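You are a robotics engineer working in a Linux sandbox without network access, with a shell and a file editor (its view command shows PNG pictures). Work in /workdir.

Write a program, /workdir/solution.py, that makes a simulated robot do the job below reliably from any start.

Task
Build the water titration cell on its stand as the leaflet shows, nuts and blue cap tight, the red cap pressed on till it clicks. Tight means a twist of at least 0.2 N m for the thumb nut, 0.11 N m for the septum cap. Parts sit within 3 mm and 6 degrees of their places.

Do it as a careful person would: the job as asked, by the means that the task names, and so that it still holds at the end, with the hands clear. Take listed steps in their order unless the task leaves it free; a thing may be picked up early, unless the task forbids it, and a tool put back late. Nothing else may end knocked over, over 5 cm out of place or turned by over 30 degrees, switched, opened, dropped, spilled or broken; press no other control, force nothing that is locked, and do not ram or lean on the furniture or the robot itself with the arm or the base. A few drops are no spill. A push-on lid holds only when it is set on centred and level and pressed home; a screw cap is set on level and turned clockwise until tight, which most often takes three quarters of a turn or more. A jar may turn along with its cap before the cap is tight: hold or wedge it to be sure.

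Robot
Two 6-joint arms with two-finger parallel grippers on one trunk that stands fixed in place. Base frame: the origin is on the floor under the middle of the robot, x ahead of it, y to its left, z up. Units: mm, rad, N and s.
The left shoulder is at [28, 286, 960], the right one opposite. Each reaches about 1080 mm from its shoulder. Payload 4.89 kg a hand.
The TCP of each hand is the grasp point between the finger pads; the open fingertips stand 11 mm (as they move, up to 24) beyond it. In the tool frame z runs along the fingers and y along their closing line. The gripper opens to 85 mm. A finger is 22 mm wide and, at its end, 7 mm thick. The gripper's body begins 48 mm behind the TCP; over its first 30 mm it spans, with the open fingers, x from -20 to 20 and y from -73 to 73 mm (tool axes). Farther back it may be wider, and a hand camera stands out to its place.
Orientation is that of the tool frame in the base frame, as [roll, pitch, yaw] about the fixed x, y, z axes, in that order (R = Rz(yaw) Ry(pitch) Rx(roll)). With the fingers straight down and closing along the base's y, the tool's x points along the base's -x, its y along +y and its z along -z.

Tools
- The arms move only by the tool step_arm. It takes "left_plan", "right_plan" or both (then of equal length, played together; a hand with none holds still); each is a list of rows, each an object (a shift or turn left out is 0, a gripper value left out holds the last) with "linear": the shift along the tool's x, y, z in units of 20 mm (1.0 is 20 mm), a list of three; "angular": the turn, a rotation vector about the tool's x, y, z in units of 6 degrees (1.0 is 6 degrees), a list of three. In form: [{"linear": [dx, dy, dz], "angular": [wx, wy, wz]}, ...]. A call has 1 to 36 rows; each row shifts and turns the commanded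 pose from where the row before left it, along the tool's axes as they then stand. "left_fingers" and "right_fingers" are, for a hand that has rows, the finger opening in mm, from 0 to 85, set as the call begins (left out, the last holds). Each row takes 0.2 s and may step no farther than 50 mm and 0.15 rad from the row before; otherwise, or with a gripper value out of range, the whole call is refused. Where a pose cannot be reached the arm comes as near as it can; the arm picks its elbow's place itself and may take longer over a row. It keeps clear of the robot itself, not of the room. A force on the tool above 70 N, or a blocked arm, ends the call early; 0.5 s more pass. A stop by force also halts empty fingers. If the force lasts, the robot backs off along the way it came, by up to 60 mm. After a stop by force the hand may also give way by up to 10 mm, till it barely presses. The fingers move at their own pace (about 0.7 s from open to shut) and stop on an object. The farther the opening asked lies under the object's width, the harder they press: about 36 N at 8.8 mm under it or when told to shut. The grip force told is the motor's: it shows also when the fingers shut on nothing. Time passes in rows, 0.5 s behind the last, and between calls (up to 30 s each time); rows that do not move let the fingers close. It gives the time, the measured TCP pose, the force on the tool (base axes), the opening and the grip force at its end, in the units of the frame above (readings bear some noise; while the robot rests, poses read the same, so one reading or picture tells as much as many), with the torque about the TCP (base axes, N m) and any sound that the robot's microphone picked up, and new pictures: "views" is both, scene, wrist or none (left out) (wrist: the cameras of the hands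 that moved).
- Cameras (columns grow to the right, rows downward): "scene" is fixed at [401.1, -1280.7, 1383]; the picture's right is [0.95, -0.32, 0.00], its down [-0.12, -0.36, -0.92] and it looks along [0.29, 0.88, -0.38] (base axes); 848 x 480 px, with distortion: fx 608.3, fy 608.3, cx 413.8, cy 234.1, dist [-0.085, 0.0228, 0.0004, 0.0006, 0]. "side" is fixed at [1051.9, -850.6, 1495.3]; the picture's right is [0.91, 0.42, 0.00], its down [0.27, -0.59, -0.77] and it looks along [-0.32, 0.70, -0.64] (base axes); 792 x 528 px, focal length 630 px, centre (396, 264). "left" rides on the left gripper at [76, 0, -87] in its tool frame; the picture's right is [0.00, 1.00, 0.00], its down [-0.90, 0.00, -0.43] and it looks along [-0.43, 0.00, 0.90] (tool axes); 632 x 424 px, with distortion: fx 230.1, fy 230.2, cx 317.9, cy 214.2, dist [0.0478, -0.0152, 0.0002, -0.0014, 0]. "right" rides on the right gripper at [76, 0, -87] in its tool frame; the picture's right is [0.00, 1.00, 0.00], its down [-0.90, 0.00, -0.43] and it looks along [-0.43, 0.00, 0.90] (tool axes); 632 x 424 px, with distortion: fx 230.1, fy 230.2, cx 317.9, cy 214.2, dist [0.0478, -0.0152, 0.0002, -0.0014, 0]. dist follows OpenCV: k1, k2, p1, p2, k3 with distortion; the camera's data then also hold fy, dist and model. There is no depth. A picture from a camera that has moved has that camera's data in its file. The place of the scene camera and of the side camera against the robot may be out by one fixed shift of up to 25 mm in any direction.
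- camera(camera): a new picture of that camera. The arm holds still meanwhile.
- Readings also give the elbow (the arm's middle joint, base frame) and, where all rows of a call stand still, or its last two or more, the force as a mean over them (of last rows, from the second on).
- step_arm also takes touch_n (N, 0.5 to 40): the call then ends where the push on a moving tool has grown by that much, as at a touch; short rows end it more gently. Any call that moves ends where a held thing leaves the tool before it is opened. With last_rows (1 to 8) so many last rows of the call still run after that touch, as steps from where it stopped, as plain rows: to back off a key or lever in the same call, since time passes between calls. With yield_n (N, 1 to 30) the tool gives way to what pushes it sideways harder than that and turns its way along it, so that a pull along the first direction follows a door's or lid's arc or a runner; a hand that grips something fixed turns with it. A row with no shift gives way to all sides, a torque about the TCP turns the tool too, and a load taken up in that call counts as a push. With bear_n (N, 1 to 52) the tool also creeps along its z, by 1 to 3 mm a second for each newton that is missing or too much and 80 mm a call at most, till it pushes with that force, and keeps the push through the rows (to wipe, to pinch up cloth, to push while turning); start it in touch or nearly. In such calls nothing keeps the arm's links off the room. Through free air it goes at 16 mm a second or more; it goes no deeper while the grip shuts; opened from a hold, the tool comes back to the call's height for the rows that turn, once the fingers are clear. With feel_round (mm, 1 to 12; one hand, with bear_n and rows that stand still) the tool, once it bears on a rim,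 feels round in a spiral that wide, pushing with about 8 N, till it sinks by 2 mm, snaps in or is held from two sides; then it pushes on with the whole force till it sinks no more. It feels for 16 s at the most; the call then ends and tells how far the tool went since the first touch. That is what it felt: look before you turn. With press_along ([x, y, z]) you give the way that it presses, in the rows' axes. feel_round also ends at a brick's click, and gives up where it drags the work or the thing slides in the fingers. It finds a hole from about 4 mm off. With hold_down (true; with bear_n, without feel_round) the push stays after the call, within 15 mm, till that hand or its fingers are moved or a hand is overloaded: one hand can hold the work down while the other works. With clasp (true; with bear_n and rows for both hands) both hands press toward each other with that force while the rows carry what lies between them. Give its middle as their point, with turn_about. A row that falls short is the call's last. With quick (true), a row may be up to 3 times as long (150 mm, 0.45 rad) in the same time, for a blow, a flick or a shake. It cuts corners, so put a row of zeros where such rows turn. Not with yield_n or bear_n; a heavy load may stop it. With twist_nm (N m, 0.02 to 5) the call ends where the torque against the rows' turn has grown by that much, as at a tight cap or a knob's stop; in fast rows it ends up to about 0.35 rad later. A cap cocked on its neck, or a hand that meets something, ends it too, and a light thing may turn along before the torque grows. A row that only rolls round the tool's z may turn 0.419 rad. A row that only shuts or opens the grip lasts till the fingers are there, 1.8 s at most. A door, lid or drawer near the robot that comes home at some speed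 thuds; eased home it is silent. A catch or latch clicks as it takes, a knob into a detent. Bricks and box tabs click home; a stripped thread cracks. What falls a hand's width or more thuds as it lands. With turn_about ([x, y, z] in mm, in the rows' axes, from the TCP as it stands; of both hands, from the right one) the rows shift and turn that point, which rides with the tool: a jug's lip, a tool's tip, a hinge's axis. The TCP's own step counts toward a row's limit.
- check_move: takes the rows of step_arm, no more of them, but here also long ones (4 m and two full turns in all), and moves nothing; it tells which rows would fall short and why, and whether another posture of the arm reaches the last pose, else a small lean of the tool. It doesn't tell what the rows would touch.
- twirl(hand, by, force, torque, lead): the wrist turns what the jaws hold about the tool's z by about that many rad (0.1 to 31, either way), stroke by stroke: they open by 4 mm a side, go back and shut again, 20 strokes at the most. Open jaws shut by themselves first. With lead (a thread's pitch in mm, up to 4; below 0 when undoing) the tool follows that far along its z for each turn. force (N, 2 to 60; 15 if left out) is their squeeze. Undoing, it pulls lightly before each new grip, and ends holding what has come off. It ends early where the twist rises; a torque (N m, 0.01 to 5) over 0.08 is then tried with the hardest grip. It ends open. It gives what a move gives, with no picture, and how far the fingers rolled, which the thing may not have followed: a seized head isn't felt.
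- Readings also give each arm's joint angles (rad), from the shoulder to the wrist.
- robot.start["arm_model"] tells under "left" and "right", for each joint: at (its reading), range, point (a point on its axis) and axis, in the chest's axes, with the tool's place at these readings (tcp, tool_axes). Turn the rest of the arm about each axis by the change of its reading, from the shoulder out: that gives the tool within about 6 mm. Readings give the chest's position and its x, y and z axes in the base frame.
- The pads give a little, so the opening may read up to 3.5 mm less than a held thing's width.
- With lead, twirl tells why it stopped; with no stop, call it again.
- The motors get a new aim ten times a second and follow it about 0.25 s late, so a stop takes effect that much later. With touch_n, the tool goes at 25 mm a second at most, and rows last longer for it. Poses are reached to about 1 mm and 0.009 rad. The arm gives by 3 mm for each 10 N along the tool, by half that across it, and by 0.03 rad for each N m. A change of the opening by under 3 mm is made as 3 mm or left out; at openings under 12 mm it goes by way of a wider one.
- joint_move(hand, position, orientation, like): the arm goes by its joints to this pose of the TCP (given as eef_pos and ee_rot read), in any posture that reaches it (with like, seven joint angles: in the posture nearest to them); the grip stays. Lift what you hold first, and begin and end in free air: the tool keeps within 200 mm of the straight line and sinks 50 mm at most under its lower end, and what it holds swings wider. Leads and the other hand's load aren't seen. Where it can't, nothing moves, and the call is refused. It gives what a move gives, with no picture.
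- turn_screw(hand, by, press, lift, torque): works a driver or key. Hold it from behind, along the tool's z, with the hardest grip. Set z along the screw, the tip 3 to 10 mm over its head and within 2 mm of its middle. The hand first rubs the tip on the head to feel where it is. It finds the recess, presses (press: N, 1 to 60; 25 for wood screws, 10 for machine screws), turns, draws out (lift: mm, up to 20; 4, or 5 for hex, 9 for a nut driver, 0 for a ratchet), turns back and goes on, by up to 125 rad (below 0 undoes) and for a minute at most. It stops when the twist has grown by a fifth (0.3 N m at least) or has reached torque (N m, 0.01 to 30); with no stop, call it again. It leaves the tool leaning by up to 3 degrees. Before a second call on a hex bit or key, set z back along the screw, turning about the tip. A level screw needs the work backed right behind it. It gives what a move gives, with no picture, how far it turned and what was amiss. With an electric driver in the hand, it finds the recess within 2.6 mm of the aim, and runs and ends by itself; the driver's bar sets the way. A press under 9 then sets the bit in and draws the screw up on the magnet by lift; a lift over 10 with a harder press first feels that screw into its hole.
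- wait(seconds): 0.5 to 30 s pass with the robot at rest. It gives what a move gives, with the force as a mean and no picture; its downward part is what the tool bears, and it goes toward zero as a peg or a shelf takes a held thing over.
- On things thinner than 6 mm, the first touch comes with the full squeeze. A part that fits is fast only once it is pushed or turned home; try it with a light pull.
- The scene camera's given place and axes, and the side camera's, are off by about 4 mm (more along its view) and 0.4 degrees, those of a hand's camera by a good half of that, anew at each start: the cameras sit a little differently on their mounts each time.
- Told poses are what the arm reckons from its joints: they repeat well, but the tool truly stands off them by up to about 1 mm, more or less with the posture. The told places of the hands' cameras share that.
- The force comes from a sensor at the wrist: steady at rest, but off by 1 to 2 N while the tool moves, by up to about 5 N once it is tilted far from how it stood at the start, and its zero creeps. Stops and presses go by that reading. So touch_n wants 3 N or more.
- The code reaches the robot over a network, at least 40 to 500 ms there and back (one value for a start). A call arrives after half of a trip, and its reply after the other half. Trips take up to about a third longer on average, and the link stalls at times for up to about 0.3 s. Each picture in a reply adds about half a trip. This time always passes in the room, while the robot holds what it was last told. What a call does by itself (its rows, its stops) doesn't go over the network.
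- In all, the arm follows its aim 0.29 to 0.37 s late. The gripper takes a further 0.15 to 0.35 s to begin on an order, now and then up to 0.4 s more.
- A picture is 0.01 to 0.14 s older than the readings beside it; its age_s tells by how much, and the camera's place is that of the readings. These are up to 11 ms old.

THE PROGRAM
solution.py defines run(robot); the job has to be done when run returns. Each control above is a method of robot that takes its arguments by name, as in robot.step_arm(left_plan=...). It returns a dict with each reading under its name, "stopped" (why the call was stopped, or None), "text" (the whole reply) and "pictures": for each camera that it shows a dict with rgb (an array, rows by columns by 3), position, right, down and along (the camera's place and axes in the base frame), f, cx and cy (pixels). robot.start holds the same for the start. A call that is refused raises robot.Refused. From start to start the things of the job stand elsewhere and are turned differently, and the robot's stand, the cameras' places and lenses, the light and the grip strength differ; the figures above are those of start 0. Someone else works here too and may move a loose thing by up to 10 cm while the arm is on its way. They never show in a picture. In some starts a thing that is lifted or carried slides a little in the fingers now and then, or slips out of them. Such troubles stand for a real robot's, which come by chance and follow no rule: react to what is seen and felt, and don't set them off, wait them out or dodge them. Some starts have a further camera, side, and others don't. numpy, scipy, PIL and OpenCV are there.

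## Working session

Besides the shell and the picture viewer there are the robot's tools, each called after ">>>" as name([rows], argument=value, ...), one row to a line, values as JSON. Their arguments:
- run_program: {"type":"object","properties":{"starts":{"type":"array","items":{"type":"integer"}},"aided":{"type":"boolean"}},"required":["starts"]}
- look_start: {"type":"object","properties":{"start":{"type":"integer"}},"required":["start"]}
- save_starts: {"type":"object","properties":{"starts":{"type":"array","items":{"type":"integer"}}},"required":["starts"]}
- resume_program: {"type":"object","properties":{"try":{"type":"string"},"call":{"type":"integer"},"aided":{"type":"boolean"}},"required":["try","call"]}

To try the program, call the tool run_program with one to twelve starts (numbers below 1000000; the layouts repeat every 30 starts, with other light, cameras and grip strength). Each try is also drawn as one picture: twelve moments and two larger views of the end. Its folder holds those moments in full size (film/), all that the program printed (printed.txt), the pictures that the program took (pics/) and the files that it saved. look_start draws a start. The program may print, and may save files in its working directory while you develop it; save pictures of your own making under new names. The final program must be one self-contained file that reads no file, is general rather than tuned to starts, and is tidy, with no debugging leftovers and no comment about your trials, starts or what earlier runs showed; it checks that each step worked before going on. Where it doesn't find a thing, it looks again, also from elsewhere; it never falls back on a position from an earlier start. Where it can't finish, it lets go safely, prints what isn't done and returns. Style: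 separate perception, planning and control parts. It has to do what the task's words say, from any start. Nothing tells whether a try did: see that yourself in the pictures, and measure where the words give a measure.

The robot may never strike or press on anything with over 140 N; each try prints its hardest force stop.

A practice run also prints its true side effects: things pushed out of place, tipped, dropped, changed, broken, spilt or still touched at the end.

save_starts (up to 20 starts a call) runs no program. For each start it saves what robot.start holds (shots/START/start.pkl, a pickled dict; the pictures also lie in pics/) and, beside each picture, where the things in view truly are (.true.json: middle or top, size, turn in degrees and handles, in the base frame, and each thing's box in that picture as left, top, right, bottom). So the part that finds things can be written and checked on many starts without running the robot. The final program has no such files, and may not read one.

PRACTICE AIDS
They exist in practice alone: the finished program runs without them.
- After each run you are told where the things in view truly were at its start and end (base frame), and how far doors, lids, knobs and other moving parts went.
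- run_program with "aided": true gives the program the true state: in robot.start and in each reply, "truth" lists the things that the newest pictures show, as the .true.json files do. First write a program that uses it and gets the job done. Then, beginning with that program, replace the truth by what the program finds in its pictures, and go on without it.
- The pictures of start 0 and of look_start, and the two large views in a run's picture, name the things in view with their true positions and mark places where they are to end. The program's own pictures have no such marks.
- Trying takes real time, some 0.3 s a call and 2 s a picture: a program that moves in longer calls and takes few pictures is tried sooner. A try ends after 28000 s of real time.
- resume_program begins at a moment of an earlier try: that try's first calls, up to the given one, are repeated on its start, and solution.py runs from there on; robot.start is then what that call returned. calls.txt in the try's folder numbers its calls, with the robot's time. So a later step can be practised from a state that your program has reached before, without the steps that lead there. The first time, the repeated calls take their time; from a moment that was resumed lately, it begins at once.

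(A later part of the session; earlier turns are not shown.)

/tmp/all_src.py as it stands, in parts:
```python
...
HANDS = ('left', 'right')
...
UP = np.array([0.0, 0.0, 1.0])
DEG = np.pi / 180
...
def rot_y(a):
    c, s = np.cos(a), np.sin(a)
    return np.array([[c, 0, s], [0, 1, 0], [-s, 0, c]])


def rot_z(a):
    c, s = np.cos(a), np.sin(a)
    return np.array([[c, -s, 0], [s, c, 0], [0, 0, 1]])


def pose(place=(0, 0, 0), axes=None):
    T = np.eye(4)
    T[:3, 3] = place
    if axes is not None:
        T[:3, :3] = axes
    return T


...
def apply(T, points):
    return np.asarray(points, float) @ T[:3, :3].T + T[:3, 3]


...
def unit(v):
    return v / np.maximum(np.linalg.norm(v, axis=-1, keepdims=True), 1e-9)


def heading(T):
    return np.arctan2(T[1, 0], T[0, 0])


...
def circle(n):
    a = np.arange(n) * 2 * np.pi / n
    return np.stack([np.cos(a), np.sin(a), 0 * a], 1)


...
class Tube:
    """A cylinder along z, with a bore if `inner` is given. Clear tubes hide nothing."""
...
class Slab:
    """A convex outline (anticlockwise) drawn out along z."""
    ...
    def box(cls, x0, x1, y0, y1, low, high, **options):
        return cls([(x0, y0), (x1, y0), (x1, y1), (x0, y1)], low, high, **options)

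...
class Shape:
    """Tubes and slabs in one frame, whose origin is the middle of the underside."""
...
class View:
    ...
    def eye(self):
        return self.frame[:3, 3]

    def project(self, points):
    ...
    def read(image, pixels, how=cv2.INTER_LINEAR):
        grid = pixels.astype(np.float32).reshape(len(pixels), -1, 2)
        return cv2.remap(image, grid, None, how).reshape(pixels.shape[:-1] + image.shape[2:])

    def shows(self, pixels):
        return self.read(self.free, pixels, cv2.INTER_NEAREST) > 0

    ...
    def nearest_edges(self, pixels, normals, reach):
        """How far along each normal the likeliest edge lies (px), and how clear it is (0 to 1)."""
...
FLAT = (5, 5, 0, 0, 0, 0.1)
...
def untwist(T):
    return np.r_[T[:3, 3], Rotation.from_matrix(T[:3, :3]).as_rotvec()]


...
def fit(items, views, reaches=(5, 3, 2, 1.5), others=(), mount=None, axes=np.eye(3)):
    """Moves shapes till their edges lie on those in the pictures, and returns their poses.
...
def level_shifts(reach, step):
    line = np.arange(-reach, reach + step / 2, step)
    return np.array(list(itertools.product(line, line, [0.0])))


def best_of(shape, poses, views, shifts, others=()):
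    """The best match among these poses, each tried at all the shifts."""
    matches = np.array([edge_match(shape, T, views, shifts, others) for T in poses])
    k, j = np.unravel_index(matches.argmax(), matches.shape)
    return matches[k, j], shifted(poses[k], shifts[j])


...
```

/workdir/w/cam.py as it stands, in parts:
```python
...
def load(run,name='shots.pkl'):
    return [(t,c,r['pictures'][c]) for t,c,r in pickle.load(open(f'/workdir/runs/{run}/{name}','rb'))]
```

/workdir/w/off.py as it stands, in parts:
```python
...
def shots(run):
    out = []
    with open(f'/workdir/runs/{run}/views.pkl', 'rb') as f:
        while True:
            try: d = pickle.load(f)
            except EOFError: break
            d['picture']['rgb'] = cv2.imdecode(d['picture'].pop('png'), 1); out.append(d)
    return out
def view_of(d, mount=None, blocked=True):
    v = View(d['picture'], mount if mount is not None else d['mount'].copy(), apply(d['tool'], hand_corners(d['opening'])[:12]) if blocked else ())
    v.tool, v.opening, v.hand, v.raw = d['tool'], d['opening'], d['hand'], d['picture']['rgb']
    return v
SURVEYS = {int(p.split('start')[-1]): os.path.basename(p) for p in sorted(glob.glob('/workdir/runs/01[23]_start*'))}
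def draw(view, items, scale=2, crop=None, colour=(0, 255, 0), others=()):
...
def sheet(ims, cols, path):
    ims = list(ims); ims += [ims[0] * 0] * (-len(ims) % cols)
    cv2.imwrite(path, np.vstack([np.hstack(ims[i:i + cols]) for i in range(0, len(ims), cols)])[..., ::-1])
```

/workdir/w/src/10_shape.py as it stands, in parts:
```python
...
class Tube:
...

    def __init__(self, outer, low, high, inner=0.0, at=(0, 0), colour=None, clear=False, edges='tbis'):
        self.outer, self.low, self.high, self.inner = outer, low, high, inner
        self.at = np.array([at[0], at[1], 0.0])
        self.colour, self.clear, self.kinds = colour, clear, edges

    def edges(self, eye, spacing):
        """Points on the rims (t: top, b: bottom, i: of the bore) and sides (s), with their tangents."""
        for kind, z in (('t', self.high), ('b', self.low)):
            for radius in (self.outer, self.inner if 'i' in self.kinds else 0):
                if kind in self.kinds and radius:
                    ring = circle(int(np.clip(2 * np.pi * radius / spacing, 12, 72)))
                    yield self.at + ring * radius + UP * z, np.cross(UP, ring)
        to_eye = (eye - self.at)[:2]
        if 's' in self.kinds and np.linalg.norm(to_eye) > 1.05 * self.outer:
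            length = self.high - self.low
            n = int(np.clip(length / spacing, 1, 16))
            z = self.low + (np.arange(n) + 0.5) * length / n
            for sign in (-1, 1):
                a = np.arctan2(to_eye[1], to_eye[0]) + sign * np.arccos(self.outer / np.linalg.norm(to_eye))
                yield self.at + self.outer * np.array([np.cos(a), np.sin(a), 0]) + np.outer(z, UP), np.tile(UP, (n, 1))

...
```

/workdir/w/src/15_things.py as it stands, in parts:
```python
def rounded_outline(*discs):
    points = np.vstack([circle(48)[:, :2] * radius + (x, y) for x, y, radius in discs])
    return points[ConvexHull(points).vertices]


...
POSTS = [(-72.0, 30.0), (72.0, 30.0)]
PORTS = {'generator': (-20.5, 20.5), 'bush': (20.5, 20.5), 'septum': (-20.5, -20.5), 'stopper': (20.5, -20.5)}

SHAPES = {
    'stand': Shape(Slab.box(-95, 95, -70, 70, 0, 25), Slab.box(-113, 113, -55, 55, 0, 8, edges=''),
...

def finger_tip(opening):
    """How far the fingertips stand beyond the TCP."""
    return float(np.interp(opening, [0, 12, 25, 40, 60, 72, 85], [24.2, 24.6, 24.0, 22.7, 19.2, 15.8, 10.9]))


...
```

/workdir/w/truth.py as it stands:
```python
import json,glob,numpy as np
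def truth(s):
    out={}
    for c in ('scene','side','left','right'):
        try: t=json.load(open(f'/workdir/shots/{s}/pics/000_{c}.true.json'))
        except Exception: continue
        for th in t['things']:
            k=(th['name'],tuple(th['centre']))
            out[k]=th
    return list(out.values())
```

View /workdir/w/a.png

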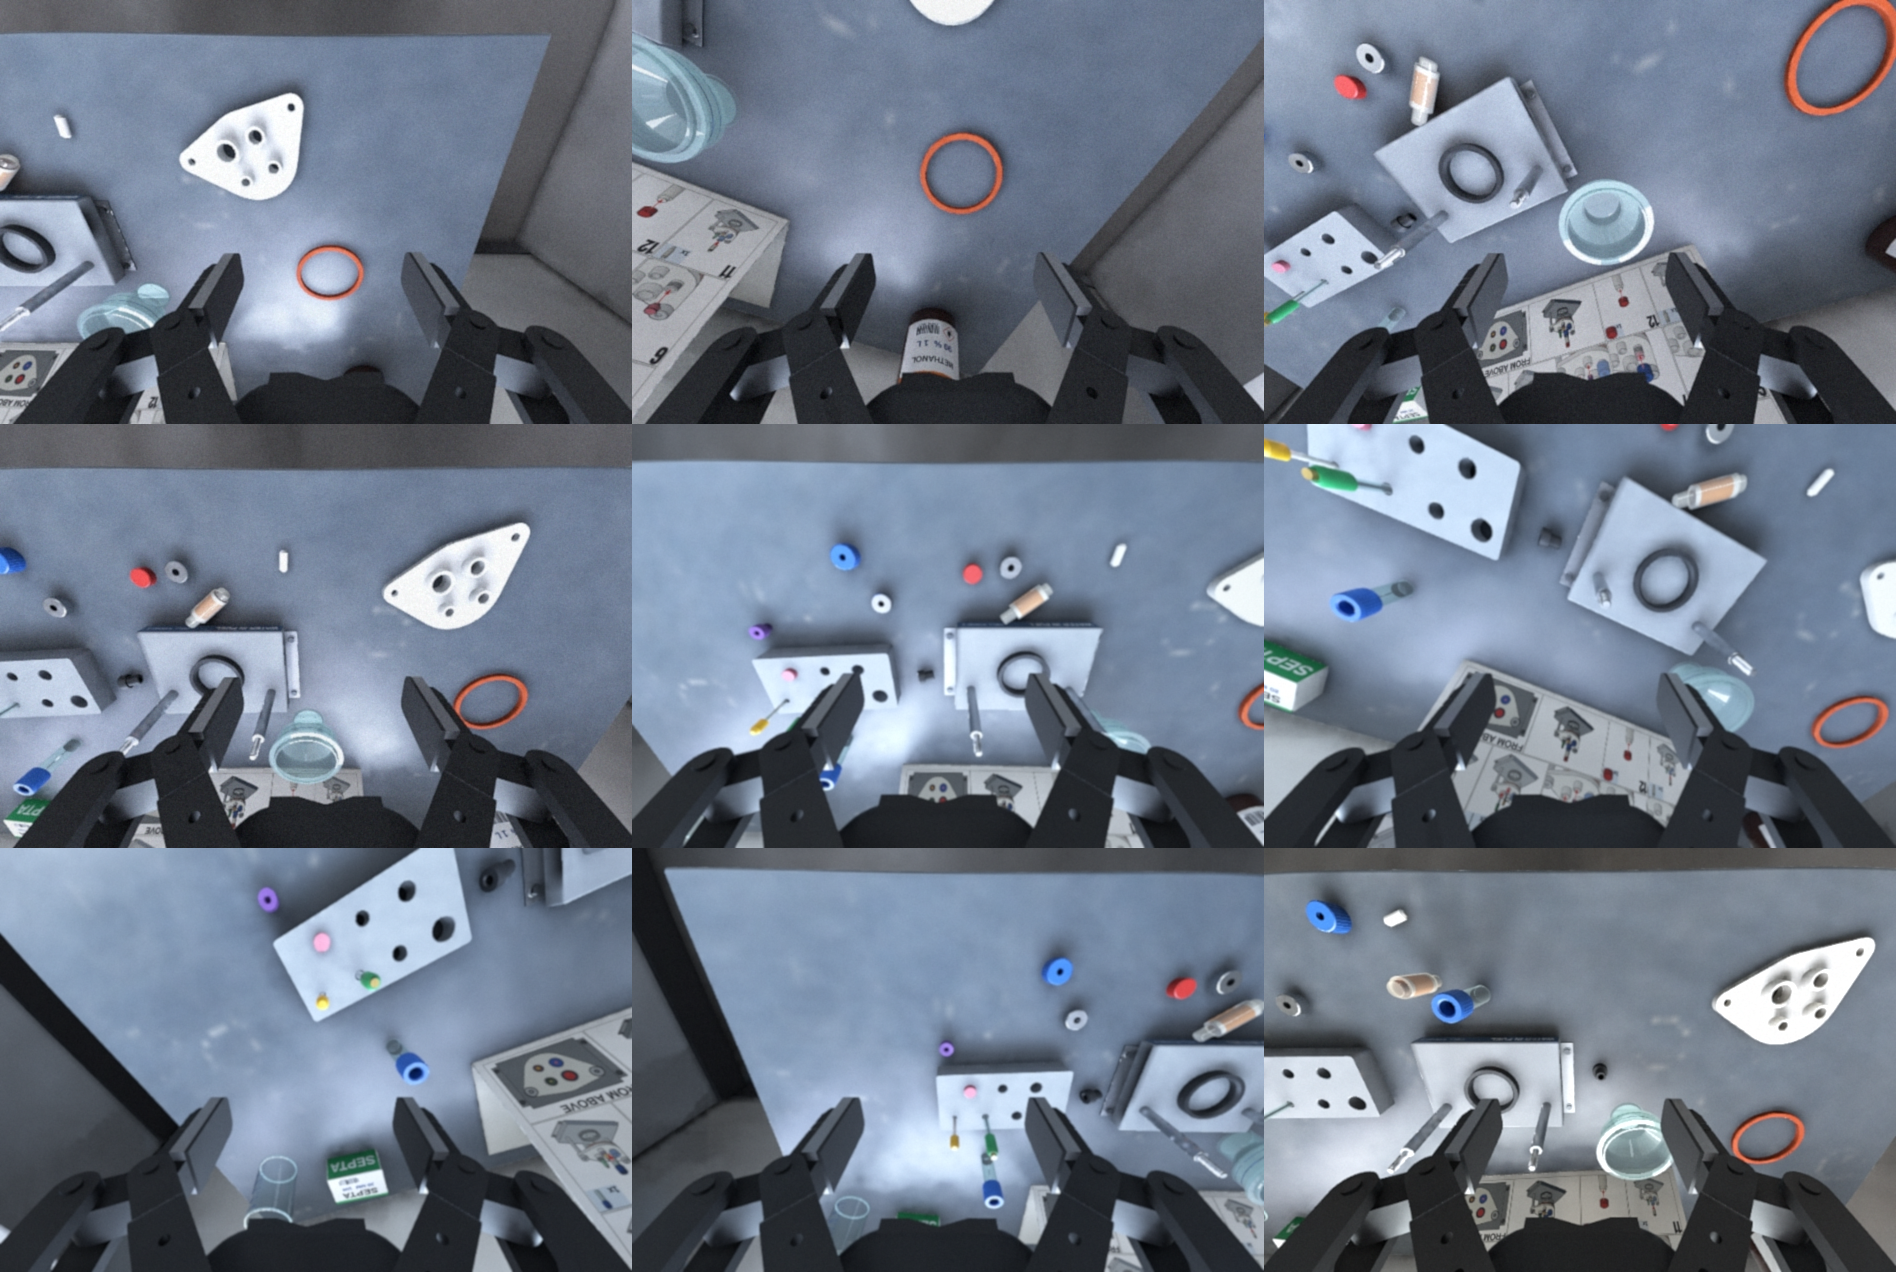

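```bash
cd /workdir; python3 -c "
import sys; sys.path.insert(0,'w')
from off import *
ims=[]
for s,r in sorted(SURVEYS.items()):
    d=shots(r); v=view_of(d[5]); im=v.raw.copy()
    if s%2: im[v.free==0]=im[v.free==0]//2+np.array([100,0,0],np.uint8)
    cv2.putText(im,str(s),(5,30),0,1,(255,255,0),2); ims.append(cv2.resize(im,None,fx=.7,fy=.7,interpolation=cv2.INTER_AREA))
sheet(ims,4,'w/a.png')
"; cat w/t2.py | head -60
```

```text
# measure dimensions by a joint fit of shape parameters, poses and the camera's mount
import sys; sys.path.insert(0,'w')
exec(open('w/src/00_head.py').read()+open('w/src/10_shape.py').read())
from cam import *
from scipy.optimize import least_squares
np.set_printoptions(precision=2,suppress=True,linewidth=160)
def withmount(c,m):
    R=np.column_stack([c['right'],c['down'],c['along']]); c=dict(c)
    c['position']=c['position']+R@m[:3]; R=R@Rotation.from_rotvec(m[3:]*DEG).as_matrix()
    c['right'],c['down'],c['along']=R.T; return c
def search(c,P,Tn,L):
    uv=proj(c,P); t=unit(proj(c,P+Tn*.1)-uv); n=np.stack([-t[:,1],t[:,0]],1)
    s=np.arange(-L-1,L+1.01,.5); q=(uv[:,None]+n[:,None]*s[:,None]).astype(np.float32)
    im=cv2.GaussianBlur(c['rgb'].astype(np.float32),(0,0),.7)
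    v=cv2.remap(im,q[...,0],q[...,1],cv2.INTER_CUBIC); g=np.linalg.norm(v[:,2:]-v[:,:-2],axis=2); s=s[1:-1]
    pk=(g[:,1:-1]>=g[:,2:])&(g[:,1:-1]>g[:,:-2]); k=(pk*g[:,1:-1]*np.exp(-.5*(s[1:-1]/(.7*L))**2)).argmax(1)+1; i=np.arange(len(k))
    a,b,d=g[i,k-1],g[i,k],g[i,k+1]; off=s[k]+.25*np.clip((a-d)/(a-2*b+d-1e-6),-1,1)
    ok=pk.any(1)&(b>5)&(uv[:,0]>8)&(uv[:,0]<624)&(uv[:,1]>8)&(uv[:,1]<250)
    return uv+n*off[:,None],n,ok*np.minimum(b/20,1)
def solve(build,par,sig,cams,sched=(8,6,4,3,2,2,1.5,1.5)):
    """build(par)->list of (shape, T, cam indexes)"""
    names=list(par); x0=np.r_[[par[k] for k in names],np.zeros(6)]; sg=np.r_[[sig.get(k,20) for k in names],2,2,2,.3,.3,.3]; x=x0.copy()
    for L in sched:
        def samples(x,keep=None):
            out=[];j=0
            for sh,T,idx in build(dict(zip(names,x))):
                for i in idx:
                    c=withmount(cams[i],x[-6:]); eye=apply(inverse(T),c['position'])
                    E=[e for p in sh for e in p.edges(eye,p.sp)]; P=np.vstack([e[0] for e in E]); Tn=np.vstack([e[1] for e in E])
                    if keep is None:
                        vis=np.ones(len(P),bool)
                        for p in sh:
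                            if not p.clear: vis&=~p.hides(P,eye)
                    else: vis=keep[j]
                    j+=1; out.append((c,apply(T,P[vis]),Tn[vis]@T[:3,:3].T,vis,i))
            return out
        S=samples(x); keep=[s[3] for s in S]; M=[search(s[0],s[1],s[2],L) for s in S]
        def res(y): return np.concatenate([((proj(s[0],s[1])-m[0])*m[1]).sum(1)*m[2] for s,m in zip(samples(y,keep),M)])
        for it in range(2):
            r=res(x); J=np.column_stack([(res(x+1e-3*e)-r)/1e-3 for e in np.eye(len(x))])
            w=1/(1+(r/(L/4))**2)/4
            H=J.T@(J*w[:,None])+np.diag(1/sg**2); x=x-np.linalg.solve(H,J.T@(w*r)+(x-x0)/sg**2)
    print('median res',np.median(np.abs(r[r!=0])),'mount',x[-6:]); sd=np.sqrt(np.diag(np.linalg.inv(H)))
    print(' '.join(f'{k}={v:.2f}({s:.2f})' for k,v,s in zip(names,x,sd)))
    ims={}
    for c,P,Tn,vis,i in samples(x):
        im=ims.setdefault(i,cv2.resize(c['rgb'][:300,:,::-1],None,fx=2,fy=2,interpolation=2))
        for u in proj(c,P): 
            if np.abs(u).max()<2000: cv2.circle(im,(int((u[0]*2+.5)*8),int((u[1]*2+.5)*8)),8,(0,0,255),-1,shift=3)
    return ims,dict(zip(names,x))
class FT(Tube):
    sp=1e-3
    def edges(s,eye,sp):
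        for kind,z in (('t',s.high),('b',s.low)):
            for r in (s.outer if 'o' in s.kinds else 0,s.inner if 'i' in s.kinds else 0):
                if kind in s.kinds and r: ring=circle(36); yield s.at+ring*r+UP*z,np.cross(UP,ring)
        if 's' in s.kinds:
            e=(eye-s.at)[:2]; z=s.low+(np.arange(10)+.5)*(s.high-s.low)/10
            for sg in(-1,1):
                a=np.arctan2(e[1],e[0])+sg*np.arccos(min(1,s.outer/np.linalg.norm(e))); yield s.at+s.outer*np.array([np.cos(a),np.sin(a),0])+np.outer(z,UP),np.tile(UP,(10,1))
```

View /workdir/w/a.png

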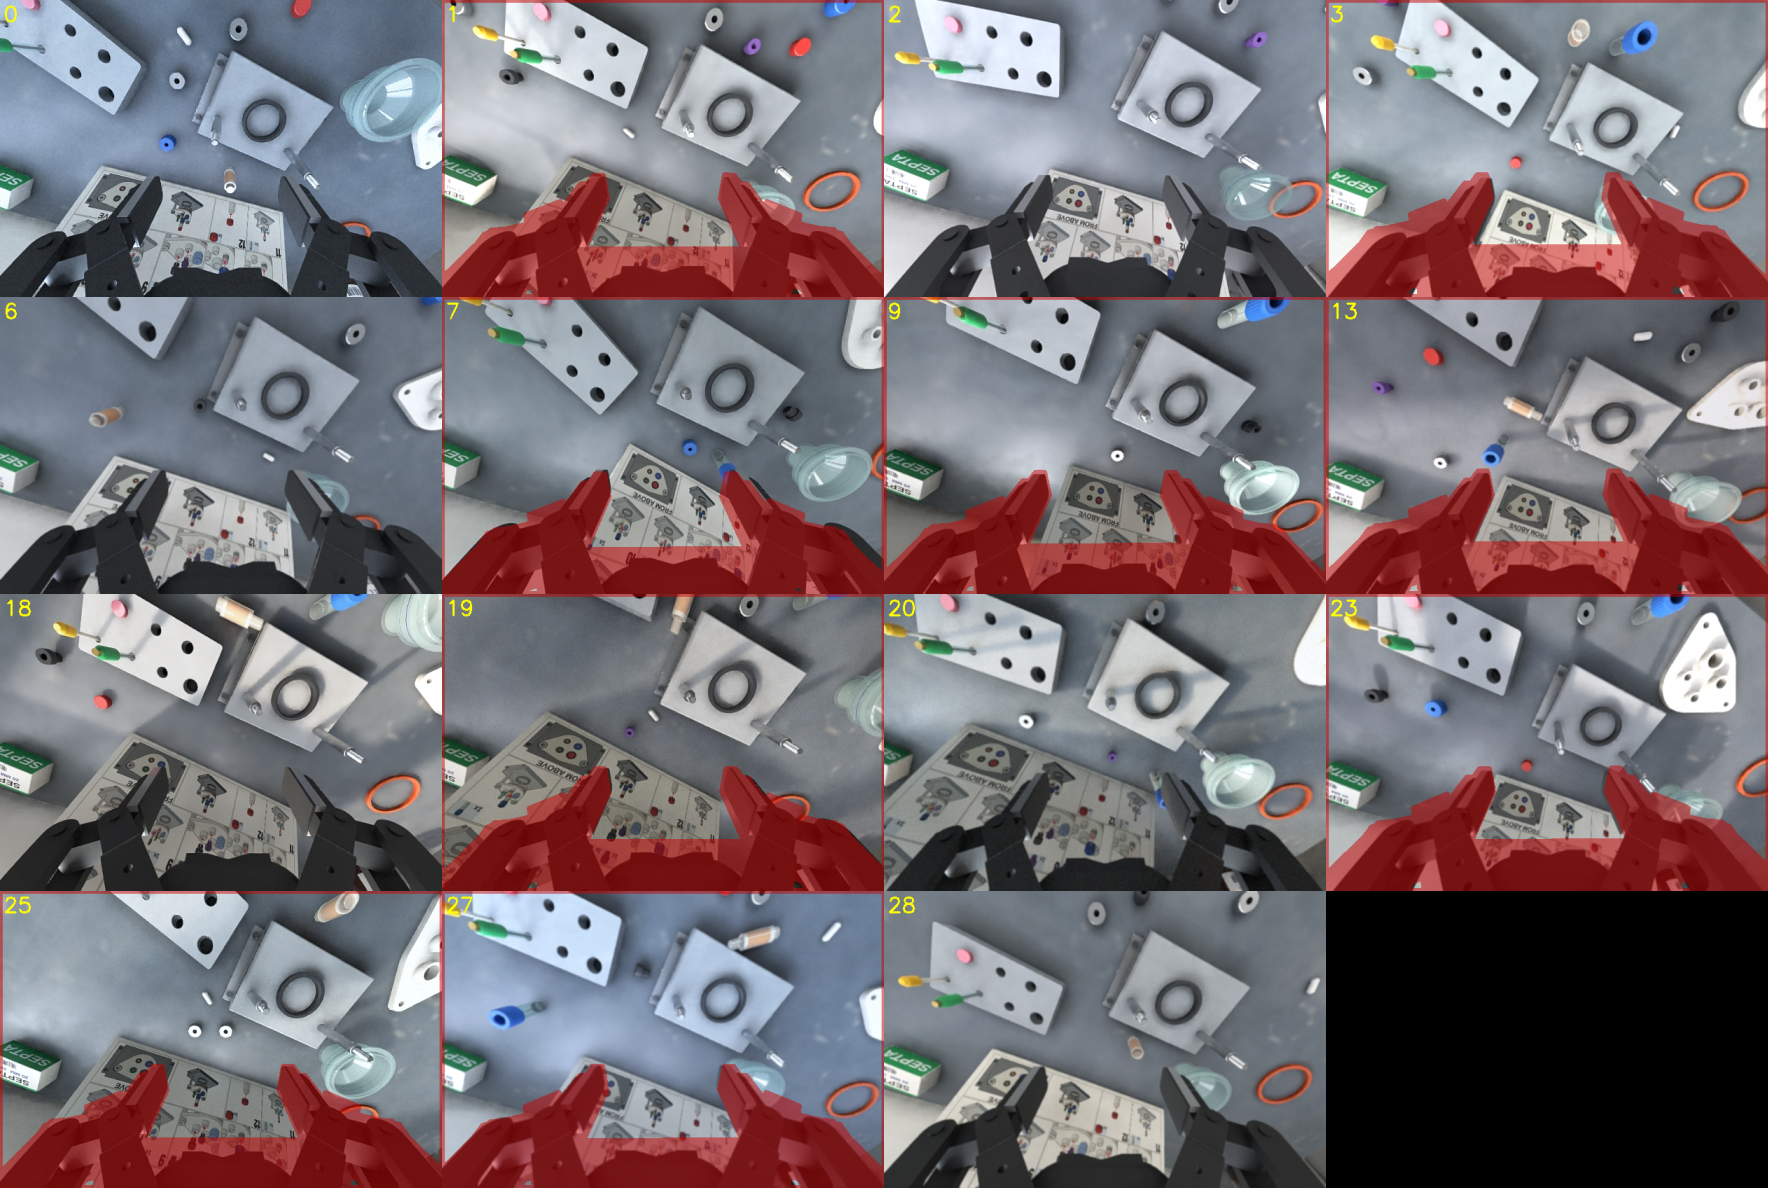

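```bash
cd /workdir; python3 - <<'EOF'
s=open('w/src/15_things.py').read()
a=s.index("SHAPES = {"); b=s.index("def finger_tip")
new='''HOLES = [(-66, 24, 11.2), (-46, -24, 8.3), (-21, 24, 6.8), (0, -24, 6.8), (23, 24, 4.6), (46, -24, 5.6), (69, 24, 3.4)]

SHAPES = {
    'stand': Shape(Slab.box(-95, 95, -70, 70, 0, 25), Slab.box(-113, 113, -55, 55, 0, 8, edges=''),
                   Tube(36, 25, 38, 30, colour='black'),
                   *[Tube(7, 25, 110, at=at, edges='ts') for at in POSTS],
                   *[Tube(3.5, 110, 134.5, at=at, edges='ts') for at in POSTS], spacing=4),
    'holder': Shape(Slab.box(-92, 92, -48, 48, 0, 30),
                    *[Tube(r, 29.9, 30, at=(x, y), edges='t', clear=True) for x, y, r in HOLES], spacing=4),
    'cell': Shape(Tube(28, 0, 25, 25, clear=True, edges='b'), Tube(35, 25, 32, 28, clear=True, edges=''),
                  Tube(42, 32, 39, 35, clear=True, edges=''), Tube(48, 39, 81, 44.5, clear=True, edges='ti'),
                  Tube(54, 71, 75, 48, colour='glass', clear=True, edges='t'), spacing=4),
    'seal ring': Shape(Tube(55, 0, 8, 48, colour='orange')),
    'stirrer': Shape(Tube(4.5, 3, 22, colour='white', edges='s'), Tube(2.6, 0.4, 24.6, edges='tb')),
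    'cover': Shape(Slab(rounded_outline((0, 0, 56), *[(x, y, 14.5) for x, y in POSTS]), 0, 10, colour='white'),
                   *[Tube(outer, 10, 23.5, inner, at=PORTS[port], edges='ti') for port, outer, inner in
                     (('generator', 15.5, 11), ('bush', 12, 8), ('septum', 8.7, 5.3), ('stopper', 10, 6.4))],
                   *[Tube(4.4, 9.9, 10, at=at, edges='t', clear=True) for at in POSTS], spacing=4),
    'nut': Shape(Tube(9, 0, 3, 4.2), Tube(13, 3, 15, 4.2, colour='metal')),
    'septum': Shape(Tube(5, 0, 6), Tube(8.5, 6, 14, colour='pink')),
    'blue cap': Shape(Tube(14, 0, 19.5, 9, colour='blue', edges='tbs'), Tube(9, 17, 19.5, 4, edges='ti')),
    'stopper': Shape(Tube(6.1, 0, 12, 3, colour='purple'), Tube(9.5, 12, 22, 3, colour='purple')),
    'bush': Shape(Tube(7.6, 0, 14, 4.5, colour='black'), Tube(11, 14, 24, 4.5, colour='black')),
    'drain': Shape(Tube(2.5, 0, 70), Tube(6, 70, 88, colour='yellow')),
    'indicator': Shape(Tube(4, 0, 70), Tube(7, 70, 96, colour='green'), Tube(3.5, 96, 101)),
    'generator': Shape(Tube(10.5, 0, 62, clear=True), Tube(14, 62, 86, 7.5, colour='blue')),
    'drying tube': Shape(Tube(7, 0, 16), Tube(11, 16, 62, colour='tan'), Tube(8.5, 62, 70)),
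    'red cap': Shape(Tube(11.5, 0, 13, colour='red')),
}


'''
open('w/src/15_things.py','w').write(s[:a]+new+s[b:])
EOF
cat >> w/off.py <<'EOF'
NAMES = {'titration cell': 'cell', 'cell stirrer': 'stirrer', 'seal ring': 'seal ring', 'cell cover': 'cover', 'septum': 'septum', 'electrode bush': 'bush', 'bored stopper': 'stopper',
         'indicator electrode': 'indicator', 'drain tube': 'drain', 'generator electrode': 'generator', 'drying tube': 'drying tube', 'thumb nut': 'nut', 'septum cap': 'blue cap',
         'drying tube cap': 'red cap', 'electrode holder': 'holder'}
def true_poses(s):
    out = []
    for t in truth(s % 30):
        k = NAMES.get(t['name'])
        if not k: continue
        sh = SHAPES[k]; R = rot_z(t['yaw'] * DEG)
        if k == 'stirrer': R = R @ rot_y(np.pi / 2)
        elif t['tilt'] > 170: R = R @ rot_y(np.pi)
        elif t['tilt'] > 60: R = R @ rot_y(t['tilt'] * DEG)
        c = np.array(t['centre'], float)
        if t['tilt'] < 10 and k != 'stirrer': c[2] = (744 if k in ('drain', 'indicator') else 764 if k == 'septum' else 740) + sh.height / 2
        if k == 'stirrer': c[2] = 744.5
        out.append((k, pose(c - R @ sh.middle, R), t['tilt']))
    return out
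ROUGH = pickle.load(open('/workdir/w/stand_rough.pkl', 'rb'))
EOF
cat > w/t7.py <<'EOF'
from off import *
s=int(sys.argv[1]); D=shots(SURVEYS[s]); M={h:np.eye(4) for h in HANDS}; V=[view_of(d,M[d['hand']]) for d in D]
TP=true_poses(s)
for h in HANDS:
    vs=[v for v in V if v.hand==h]
    if vs: fit([(SHAPES[k],T,(.3,.3,0,0,0,.005)) for k,T,tl in TP if tl<10 and k not in('holder','drain')],vs,(6,4,3,2,1.5),mount=M[h]); print(h,untwist(M[h])*[1,1,1,57,57,57])
ims=[]
for k,T,tl in TP:
    c=apply(T,SHAPES[k].middle); best=sorted([v for v in V if v.shows(v.project(c[None]))[0]],key=lambda v:np.linalg.norm(v.eye-c))[:2]
    for v in best:
        sc=2 if k in('holder','cover','cell','seal ring') else 6 
        ims.append(draw(v,[(SHAPES[k],T)],sc,(c,114//sc)))
sheet(ims,8,'/workdir/w/a.png')
EOF
cd w; python3 t7.py 1
```

```text
left [ 0.61 -1.24 -0.18  0.03 -0.14 -0.04]
right [ 1.03  1.1  -1.4   0.02 -0.04 -0.03]
```

View /workdir/w/a.png

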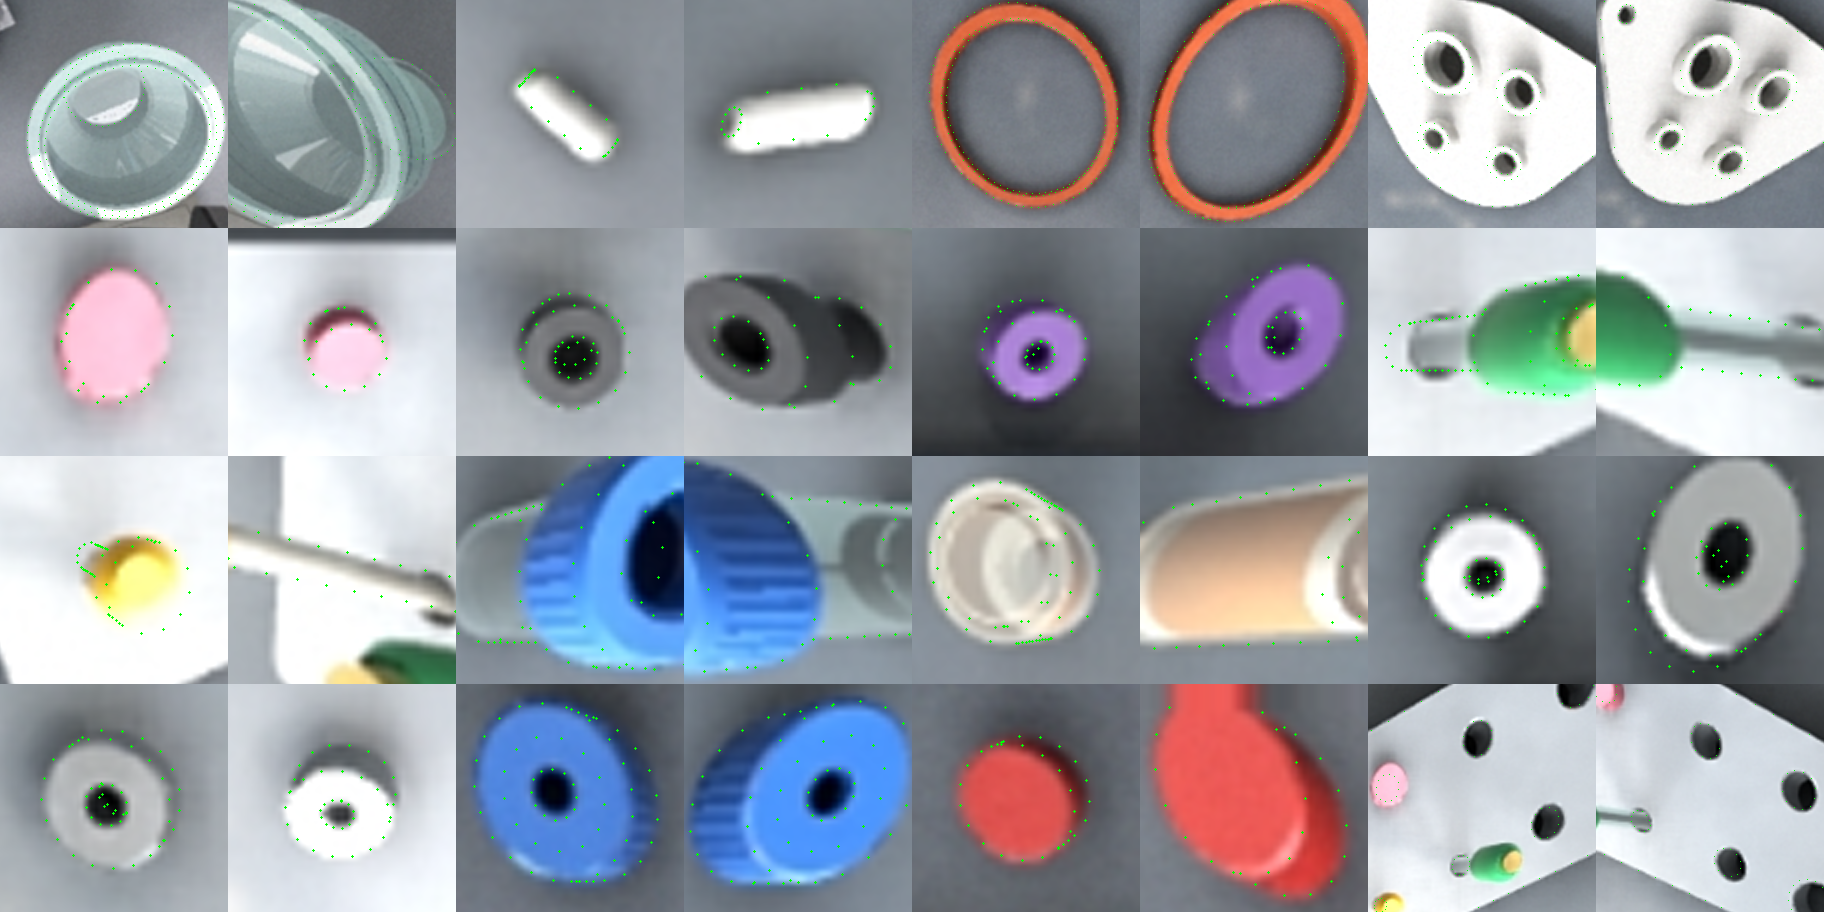

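```bash
cd /workdir; python3 - <<'EOF'
s=open('w/src/10_shape.py').read()
old=s[s.index('        """Points on the rims (t: top'):s.index("        to_eye = (eye - self.at)[:2]")]
new='''        """Points and tangents of the top and bottom rims (t, b), those of the bore (i, j) and the sides (s)."""
        for kind, radius, z in zip('tbij', (self.outer, self.outer, self.inner, self.inner), (self.high, self.low) * 2):
            if kind in self.kinds and radius:
                ring = circle(int(np.clip(2 * np.pi * radius / spacing, 12, 72)))
                yield self.at + ring * radius + UP * z, np.cross(UP, ring)
'''
s=s.replace(old,new).replace("edges='tbis'):","edges='tbijs'):")
open('w/src/10_shape.py','w').write(s)
s=open('w/src/15_things.py').read()
s=s.replace("Tube(14, 0, 19.5, 9, colour='blue', edges='tbs'), Tube(9, 17, 19.5, 4, edges='ti')","Tube(14, 0, 19.5, 9, colour='blue', edges='tbjs'), Tube(9.2, 17, 19.5, 4, edges='i')")
s=s.replace("Tube(9, 0, 3, 4.2), Tube(13, 3, 15, 4.2, colour='metal')","Tube(9, 0, 3, 4.2, edges='bjs'), Tube(12.5, 3, 15, 4.2, colour='metal', edges='tbis')")
open('w/src/15_things.py','w').write(s)
EOF
cat > w/t8.py <<'EOF'
from off import *
out={}
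for s in sorted(SURVEYS):
    D=shots(SURVEYS[s]); M={h:np.eye(4) for h in HANDS}; V=[view_of(d,M[d['hand']]) for d in D]
    TP=true_poses(s)
    for h in HANDS:
        vs=[v for v in V if v.hand==h]
        if len(vs)>2:
            S=max((best_of(SHAPES['stand'],[ROUGH[s]],[v],level_shifts(30,2)) for v in vs),key=lambda b:b[0])[1]; S[2,3]=740
            P=fit([(SHAPES['stand'],S,FLAT)]+[(SHAPES[k],T,(.3,.3,0,0,0,.005)) for k,T,tl in TP if tl<10 and k not in('drain',)],vs,(8,6,4,3,2,1.5),mount=M[h]); print(s,h,untwist(M[h])*[1,1,1,57,57,57],P[0][:3,3],heading(P[0])/DEG)
            out[s,h]=(M[h],P[0])
pickle.dump(out,open('/workdir/w/mounts.pkl','wb'))
EOF
cd w; time python3 t8.py; python3 -c "
from off import *
M=pickle.load(open('mounts.pkl','rb')); ims=[]
for s,h in [(1,'left'),(1,'right'),(9,'left'),(18,'right')]:
    d=[d for d in shots(SURVEYS[s]) if d['hand']==h][-1]; v=view_of(d,M[s,h][0],False)
    for sg in (-1,1):
        y=v.opening/2; z=finger_tip(v.opening)
        pad=Shape(Slab.box(-11,11,*sorted((sg*y,sg*(y+7.5))),z-37.5,z,edges='tb'),spacing=2)
        ims.append(draw(v,[(pad,v.tool)],4,(apply(v.tool,(0,sg*46,z-18)),58)))
sheet(ims,4,'a.png')
"
```

```text
0 left [ 0.89  1.35 -6.84 -0.05 -0.3   0.08] [869.63 -79.94 740.  ] -90.05214951850584
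0 right [ 2.15  0.4   2.47  0.08 -0.13 -0.16] [870.2  -80.05 740.  ] -90.19625358020785
1 left [ 0.85 -1.24 -0.29  0.02 -0.17 -0.05] [820.07  19.76 740.  ] -90.07522259497911
1 right [ 1.07  1.11 -1.33  0.03 -0.05 -0.03] [820.27  20.26 740.  ] -90.18766370079736
2 left [-0.32  1.12  4.72 -0.05  0.15 -0.03] [820.19 -30.75 740.  ] -90.04447856458619
2 right [-0.17  1.19 -3.95 -0.09 -0.07 -0.3 ] [819.91 -30.05 740.  ] -89.98677269381264
3 left [-1.48 -1.67 -0.48  0.11 -0.08 -0.28] [819.98  70.12 740.  ] -90.07658782665456
3 right [-2.19  0.14 -0.64  0.34  0.05  0.04] [820.27  70.4  740.  ] -89.94944202304916
6 left [-3.28  1.14 -5.01 -0.18 -0.04  0.03] [770.01  70.06 740.  ] -90.00136354305583
6 right [-2.12  4.34  3.35 -0.05  0.13  0.11] [769.53  70.27 740.  ] -89.89728052986634
7 left [ 2.83 -1.16 -0.38  0.    0.21 -0.23] [820.15 -80.55 740.  ] -89.93959818322587
7 right [-2.46  4.8   2.28  0.25  0.14  0.01] [819.87 -80.2  740.  ] -89.75231145059642
9 left [-0.68  0.5  -1.48 -0.04  0.08  0.01] [769.98 -30.11 740.  ] -90.17753278427509
9 right [ 1.57  1.1   0.43 -0.01 -0.1   0.21] [769.97 -29.95 740.  ] -90.20383473633208
13 left [-0.79 -0.42 -1.78  0.12  0.02 -0.33] [820.43  69.74 740.  ] -90.06267980251125
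13 right [-0.48  0.85  0.99 -0.05 -0.02 -0.12] [820.2   70.33 740.  ] -90.14546314564646
18 left [ 0.14 -1.3   0.07  0.03 -0.12  0.34] [820.34 -30.16 740.  ] -89.91917873226375
18 right [-1.18  1.54  0.09 -0.02 -0.11 -0.01] [820.07 -29.92 740.  ] -90.0607789623364
19 left [ 0.12  3.29 -1.42  0.17 -0.25 -0.05] [770.72  19.35 740.  ] -90.02463006874983
19 right [-2.19  2.78 -1.1   0.09 -0.17  0.11] [769.78  20.29 740.  ] -89.96277985205876
20 left [ 0.57 -2.88 -3.2   0.03 -0.03 -0.11] [770.24  70.49 740.  ] -89.97158195000713
20 right [-1.08 -0.94 -3.57 -0.12  0.11  0.07] [769.97  69.86 740.  ] -89.93316422208794
23 left [ 1.39 -0.21 -0.76 -0.16 -0.28 -0.17] [870.49 -30.25 740.  ] -90.07600646035965
23 right [ 1.14 -1.34 -7.25  0.11  0.11  0.12] [870.24 -30.01 740.  ] -89.87858478342885
25 right [ 0.79  1.33 -1.69 -0.08 -0.14  0.09] [ 593.81 -494.69  740.  ] -134.96143853035915
27 left [-1.13 -0.15 -2.64 -0.01 -0.39  0.28] [820.09 -30.   740.  ] -90.09557804018992
27 right [ 3.1   2.69 -1.45 -0.01 -0.23  0.13] [820.05 -29.83 740.  ] -90.01927686043369
28 left [-1.52 -0.16 -1.56  0.17 -0.11 -0.22] [719.99  20.01 740.  ] -90.00242661067712
28 right [ 2.07  1.08 -1.17 -0.04 -0.02 -0.32] [719.94  20.26 740.  ] -90.02277827017578
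real	0m14.946s
user	0m25.893s
sys	0m0.152s
```

View /workdir/w/a.png

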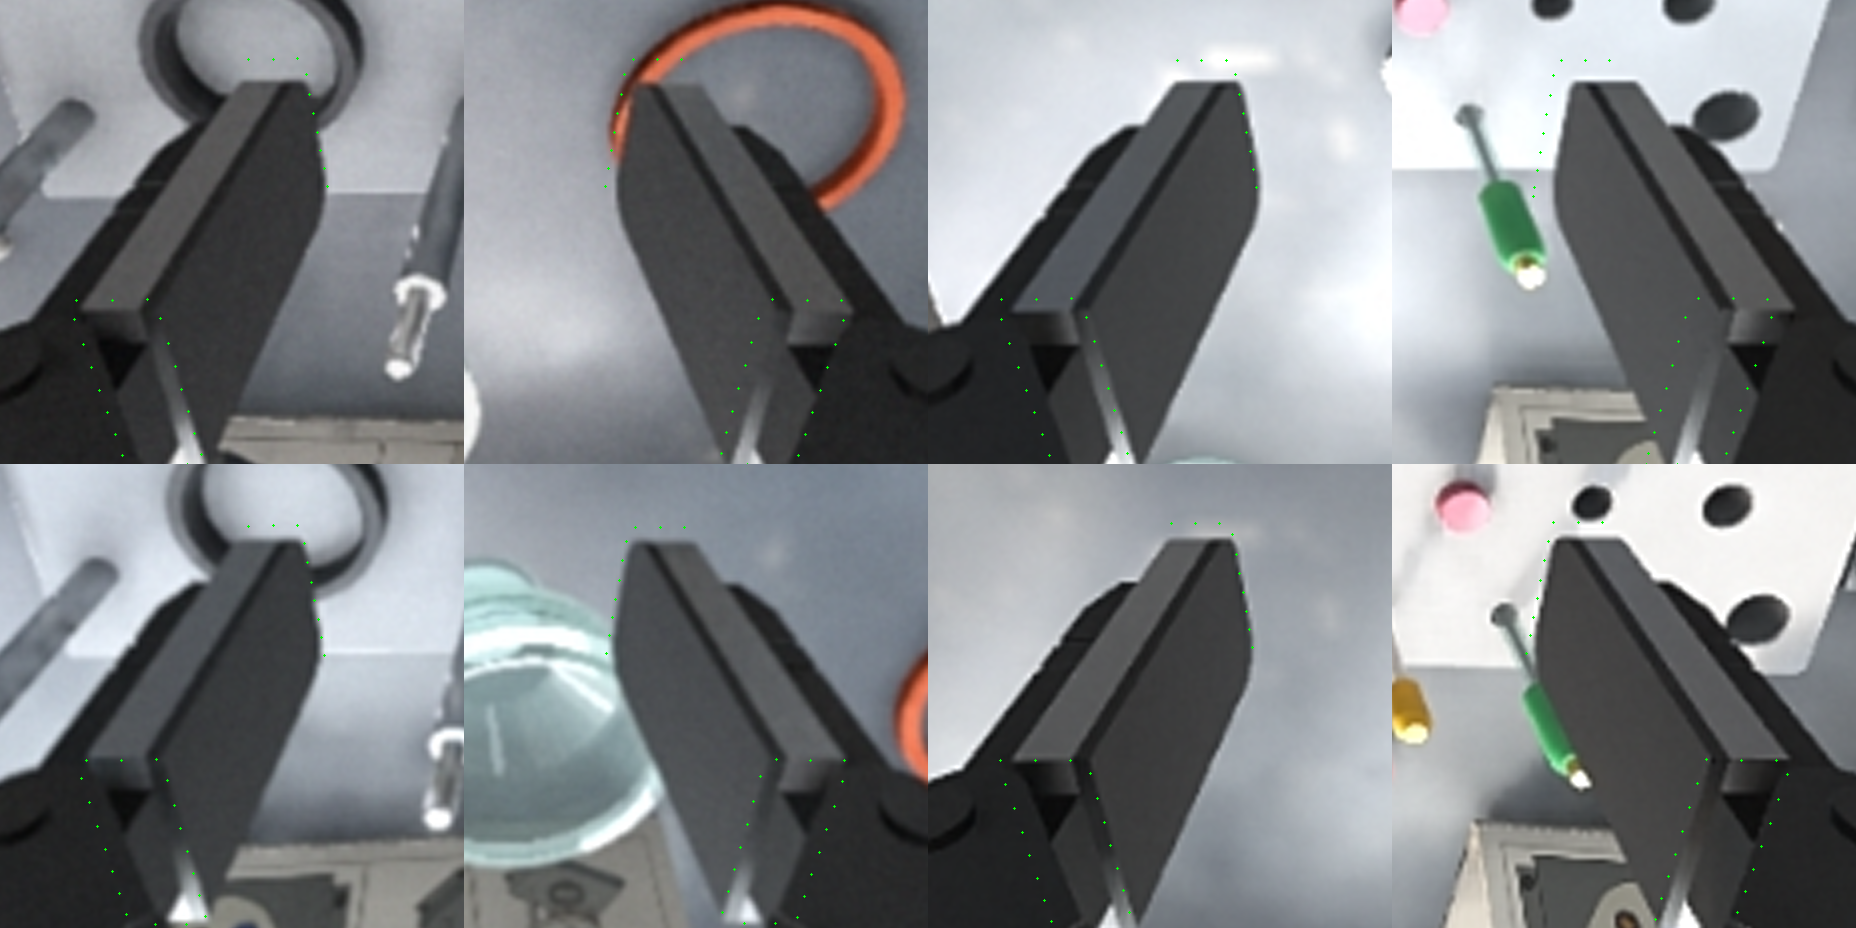

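```bash
cd /workdir/w; cat > t9.py <<'EOF'
from off import *
from scipy.optimize import minimize
M=pickle.load(open('mounts.pkl','rb'))
data=[]
for (s,h),(m,S) in M.items():
    D=[d for d in shots(SURVEYS[s]) if d['hand']==h]
    mm=m.copy(); data.append((s,h,m,mm,[view_of(d,mm,False) for d in D[:3]]))
print([d['opening'] for d in D])
# lines in the tool frame that the camera sees; measure the mean offset of each (px) under the BA mounts
def lines(sg,p):
    y=42.5
    return {'outer near':((p['x1'],sg*(y+p['t']),p['z']-8),(p['x1'],sg*(y+p['t']),p['z']-30)),
            'inner near':((p['x1'],sg*y,p['z']-8),(p['x1'],sg*y,p['z']-33)),
            'stripe':((p['x1'],sg*(y+1.3),p['z']-8),(p['x1'],sg*(y+1.3),p['z']-33)),
            'inner far':((p['x0'],sg*y,p['z']-8),(p['x0'],sg*y,p['z']-33)),
            'tip':((-5,sg*y,p['z']),(5,sg*y,p['z'])),
            'nose':((p['x1']-1,sg*(y+1),p['z']-2.2),(p['x1']-1,sg*(y+6),p['z']-2.2)),
            'heel':((p['x1'],sg*(y+2),p['z']-37.5),(p['x1'],sg*(y+6),p['z']-37.5))}
p=dict(x0=-11,x1=11,t=7.2,z=10.9)
R={}
for s,h,m,mm,V in data:
    for sg in (1,-1):
        for k,(a,b) in lines(sg,p).items():
            o=[]
            for v in V:
                P=apply(v.tool,np.linspace(a,b,8)); u=v.project(P); t=unit(u[-1]-u[0]); n=np.tile([-t[1],t[0]],(8,1))*sg
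                off,w=v.nearest_edges(u,n,2 if k in('inner near','stripe') else 7); o+=list(off[w>.3])
            if o: R.setdefault((k,sg),[]).append(np.median(o))
for k,v in R.items(): print(k,len(v),np.round(np.mean(v),2),np.round(np.std(v),2))
EOF
python3 t9.py
```

```text
[85.1, 85.1, 85.1, 85.1]
('outer near', 1) 29 0.06 0.82
('inner near', 1) 29 -1.1 0.59
('stripe', 1) 29 -0.49 0.9
('inner far', 1) 29 -0.95 0.9
('tip', 1) 29 1.21 1.0
('nose', 1) 29 0.28 1.21
('heel', 1) 29 1.63 1.72
('outer near', -1) 29 0.94 0.97
('inner near', -1) 28 -0.45 0.74
('stripe', -1) 29 0.02 0.88
('inner far', -1) 29 0.18 1.02
('tip', -1) 29 0.18 1.12
('nose', -1) 29 0.28 1.25
('heel', -1) 29 0.96 1.97
```

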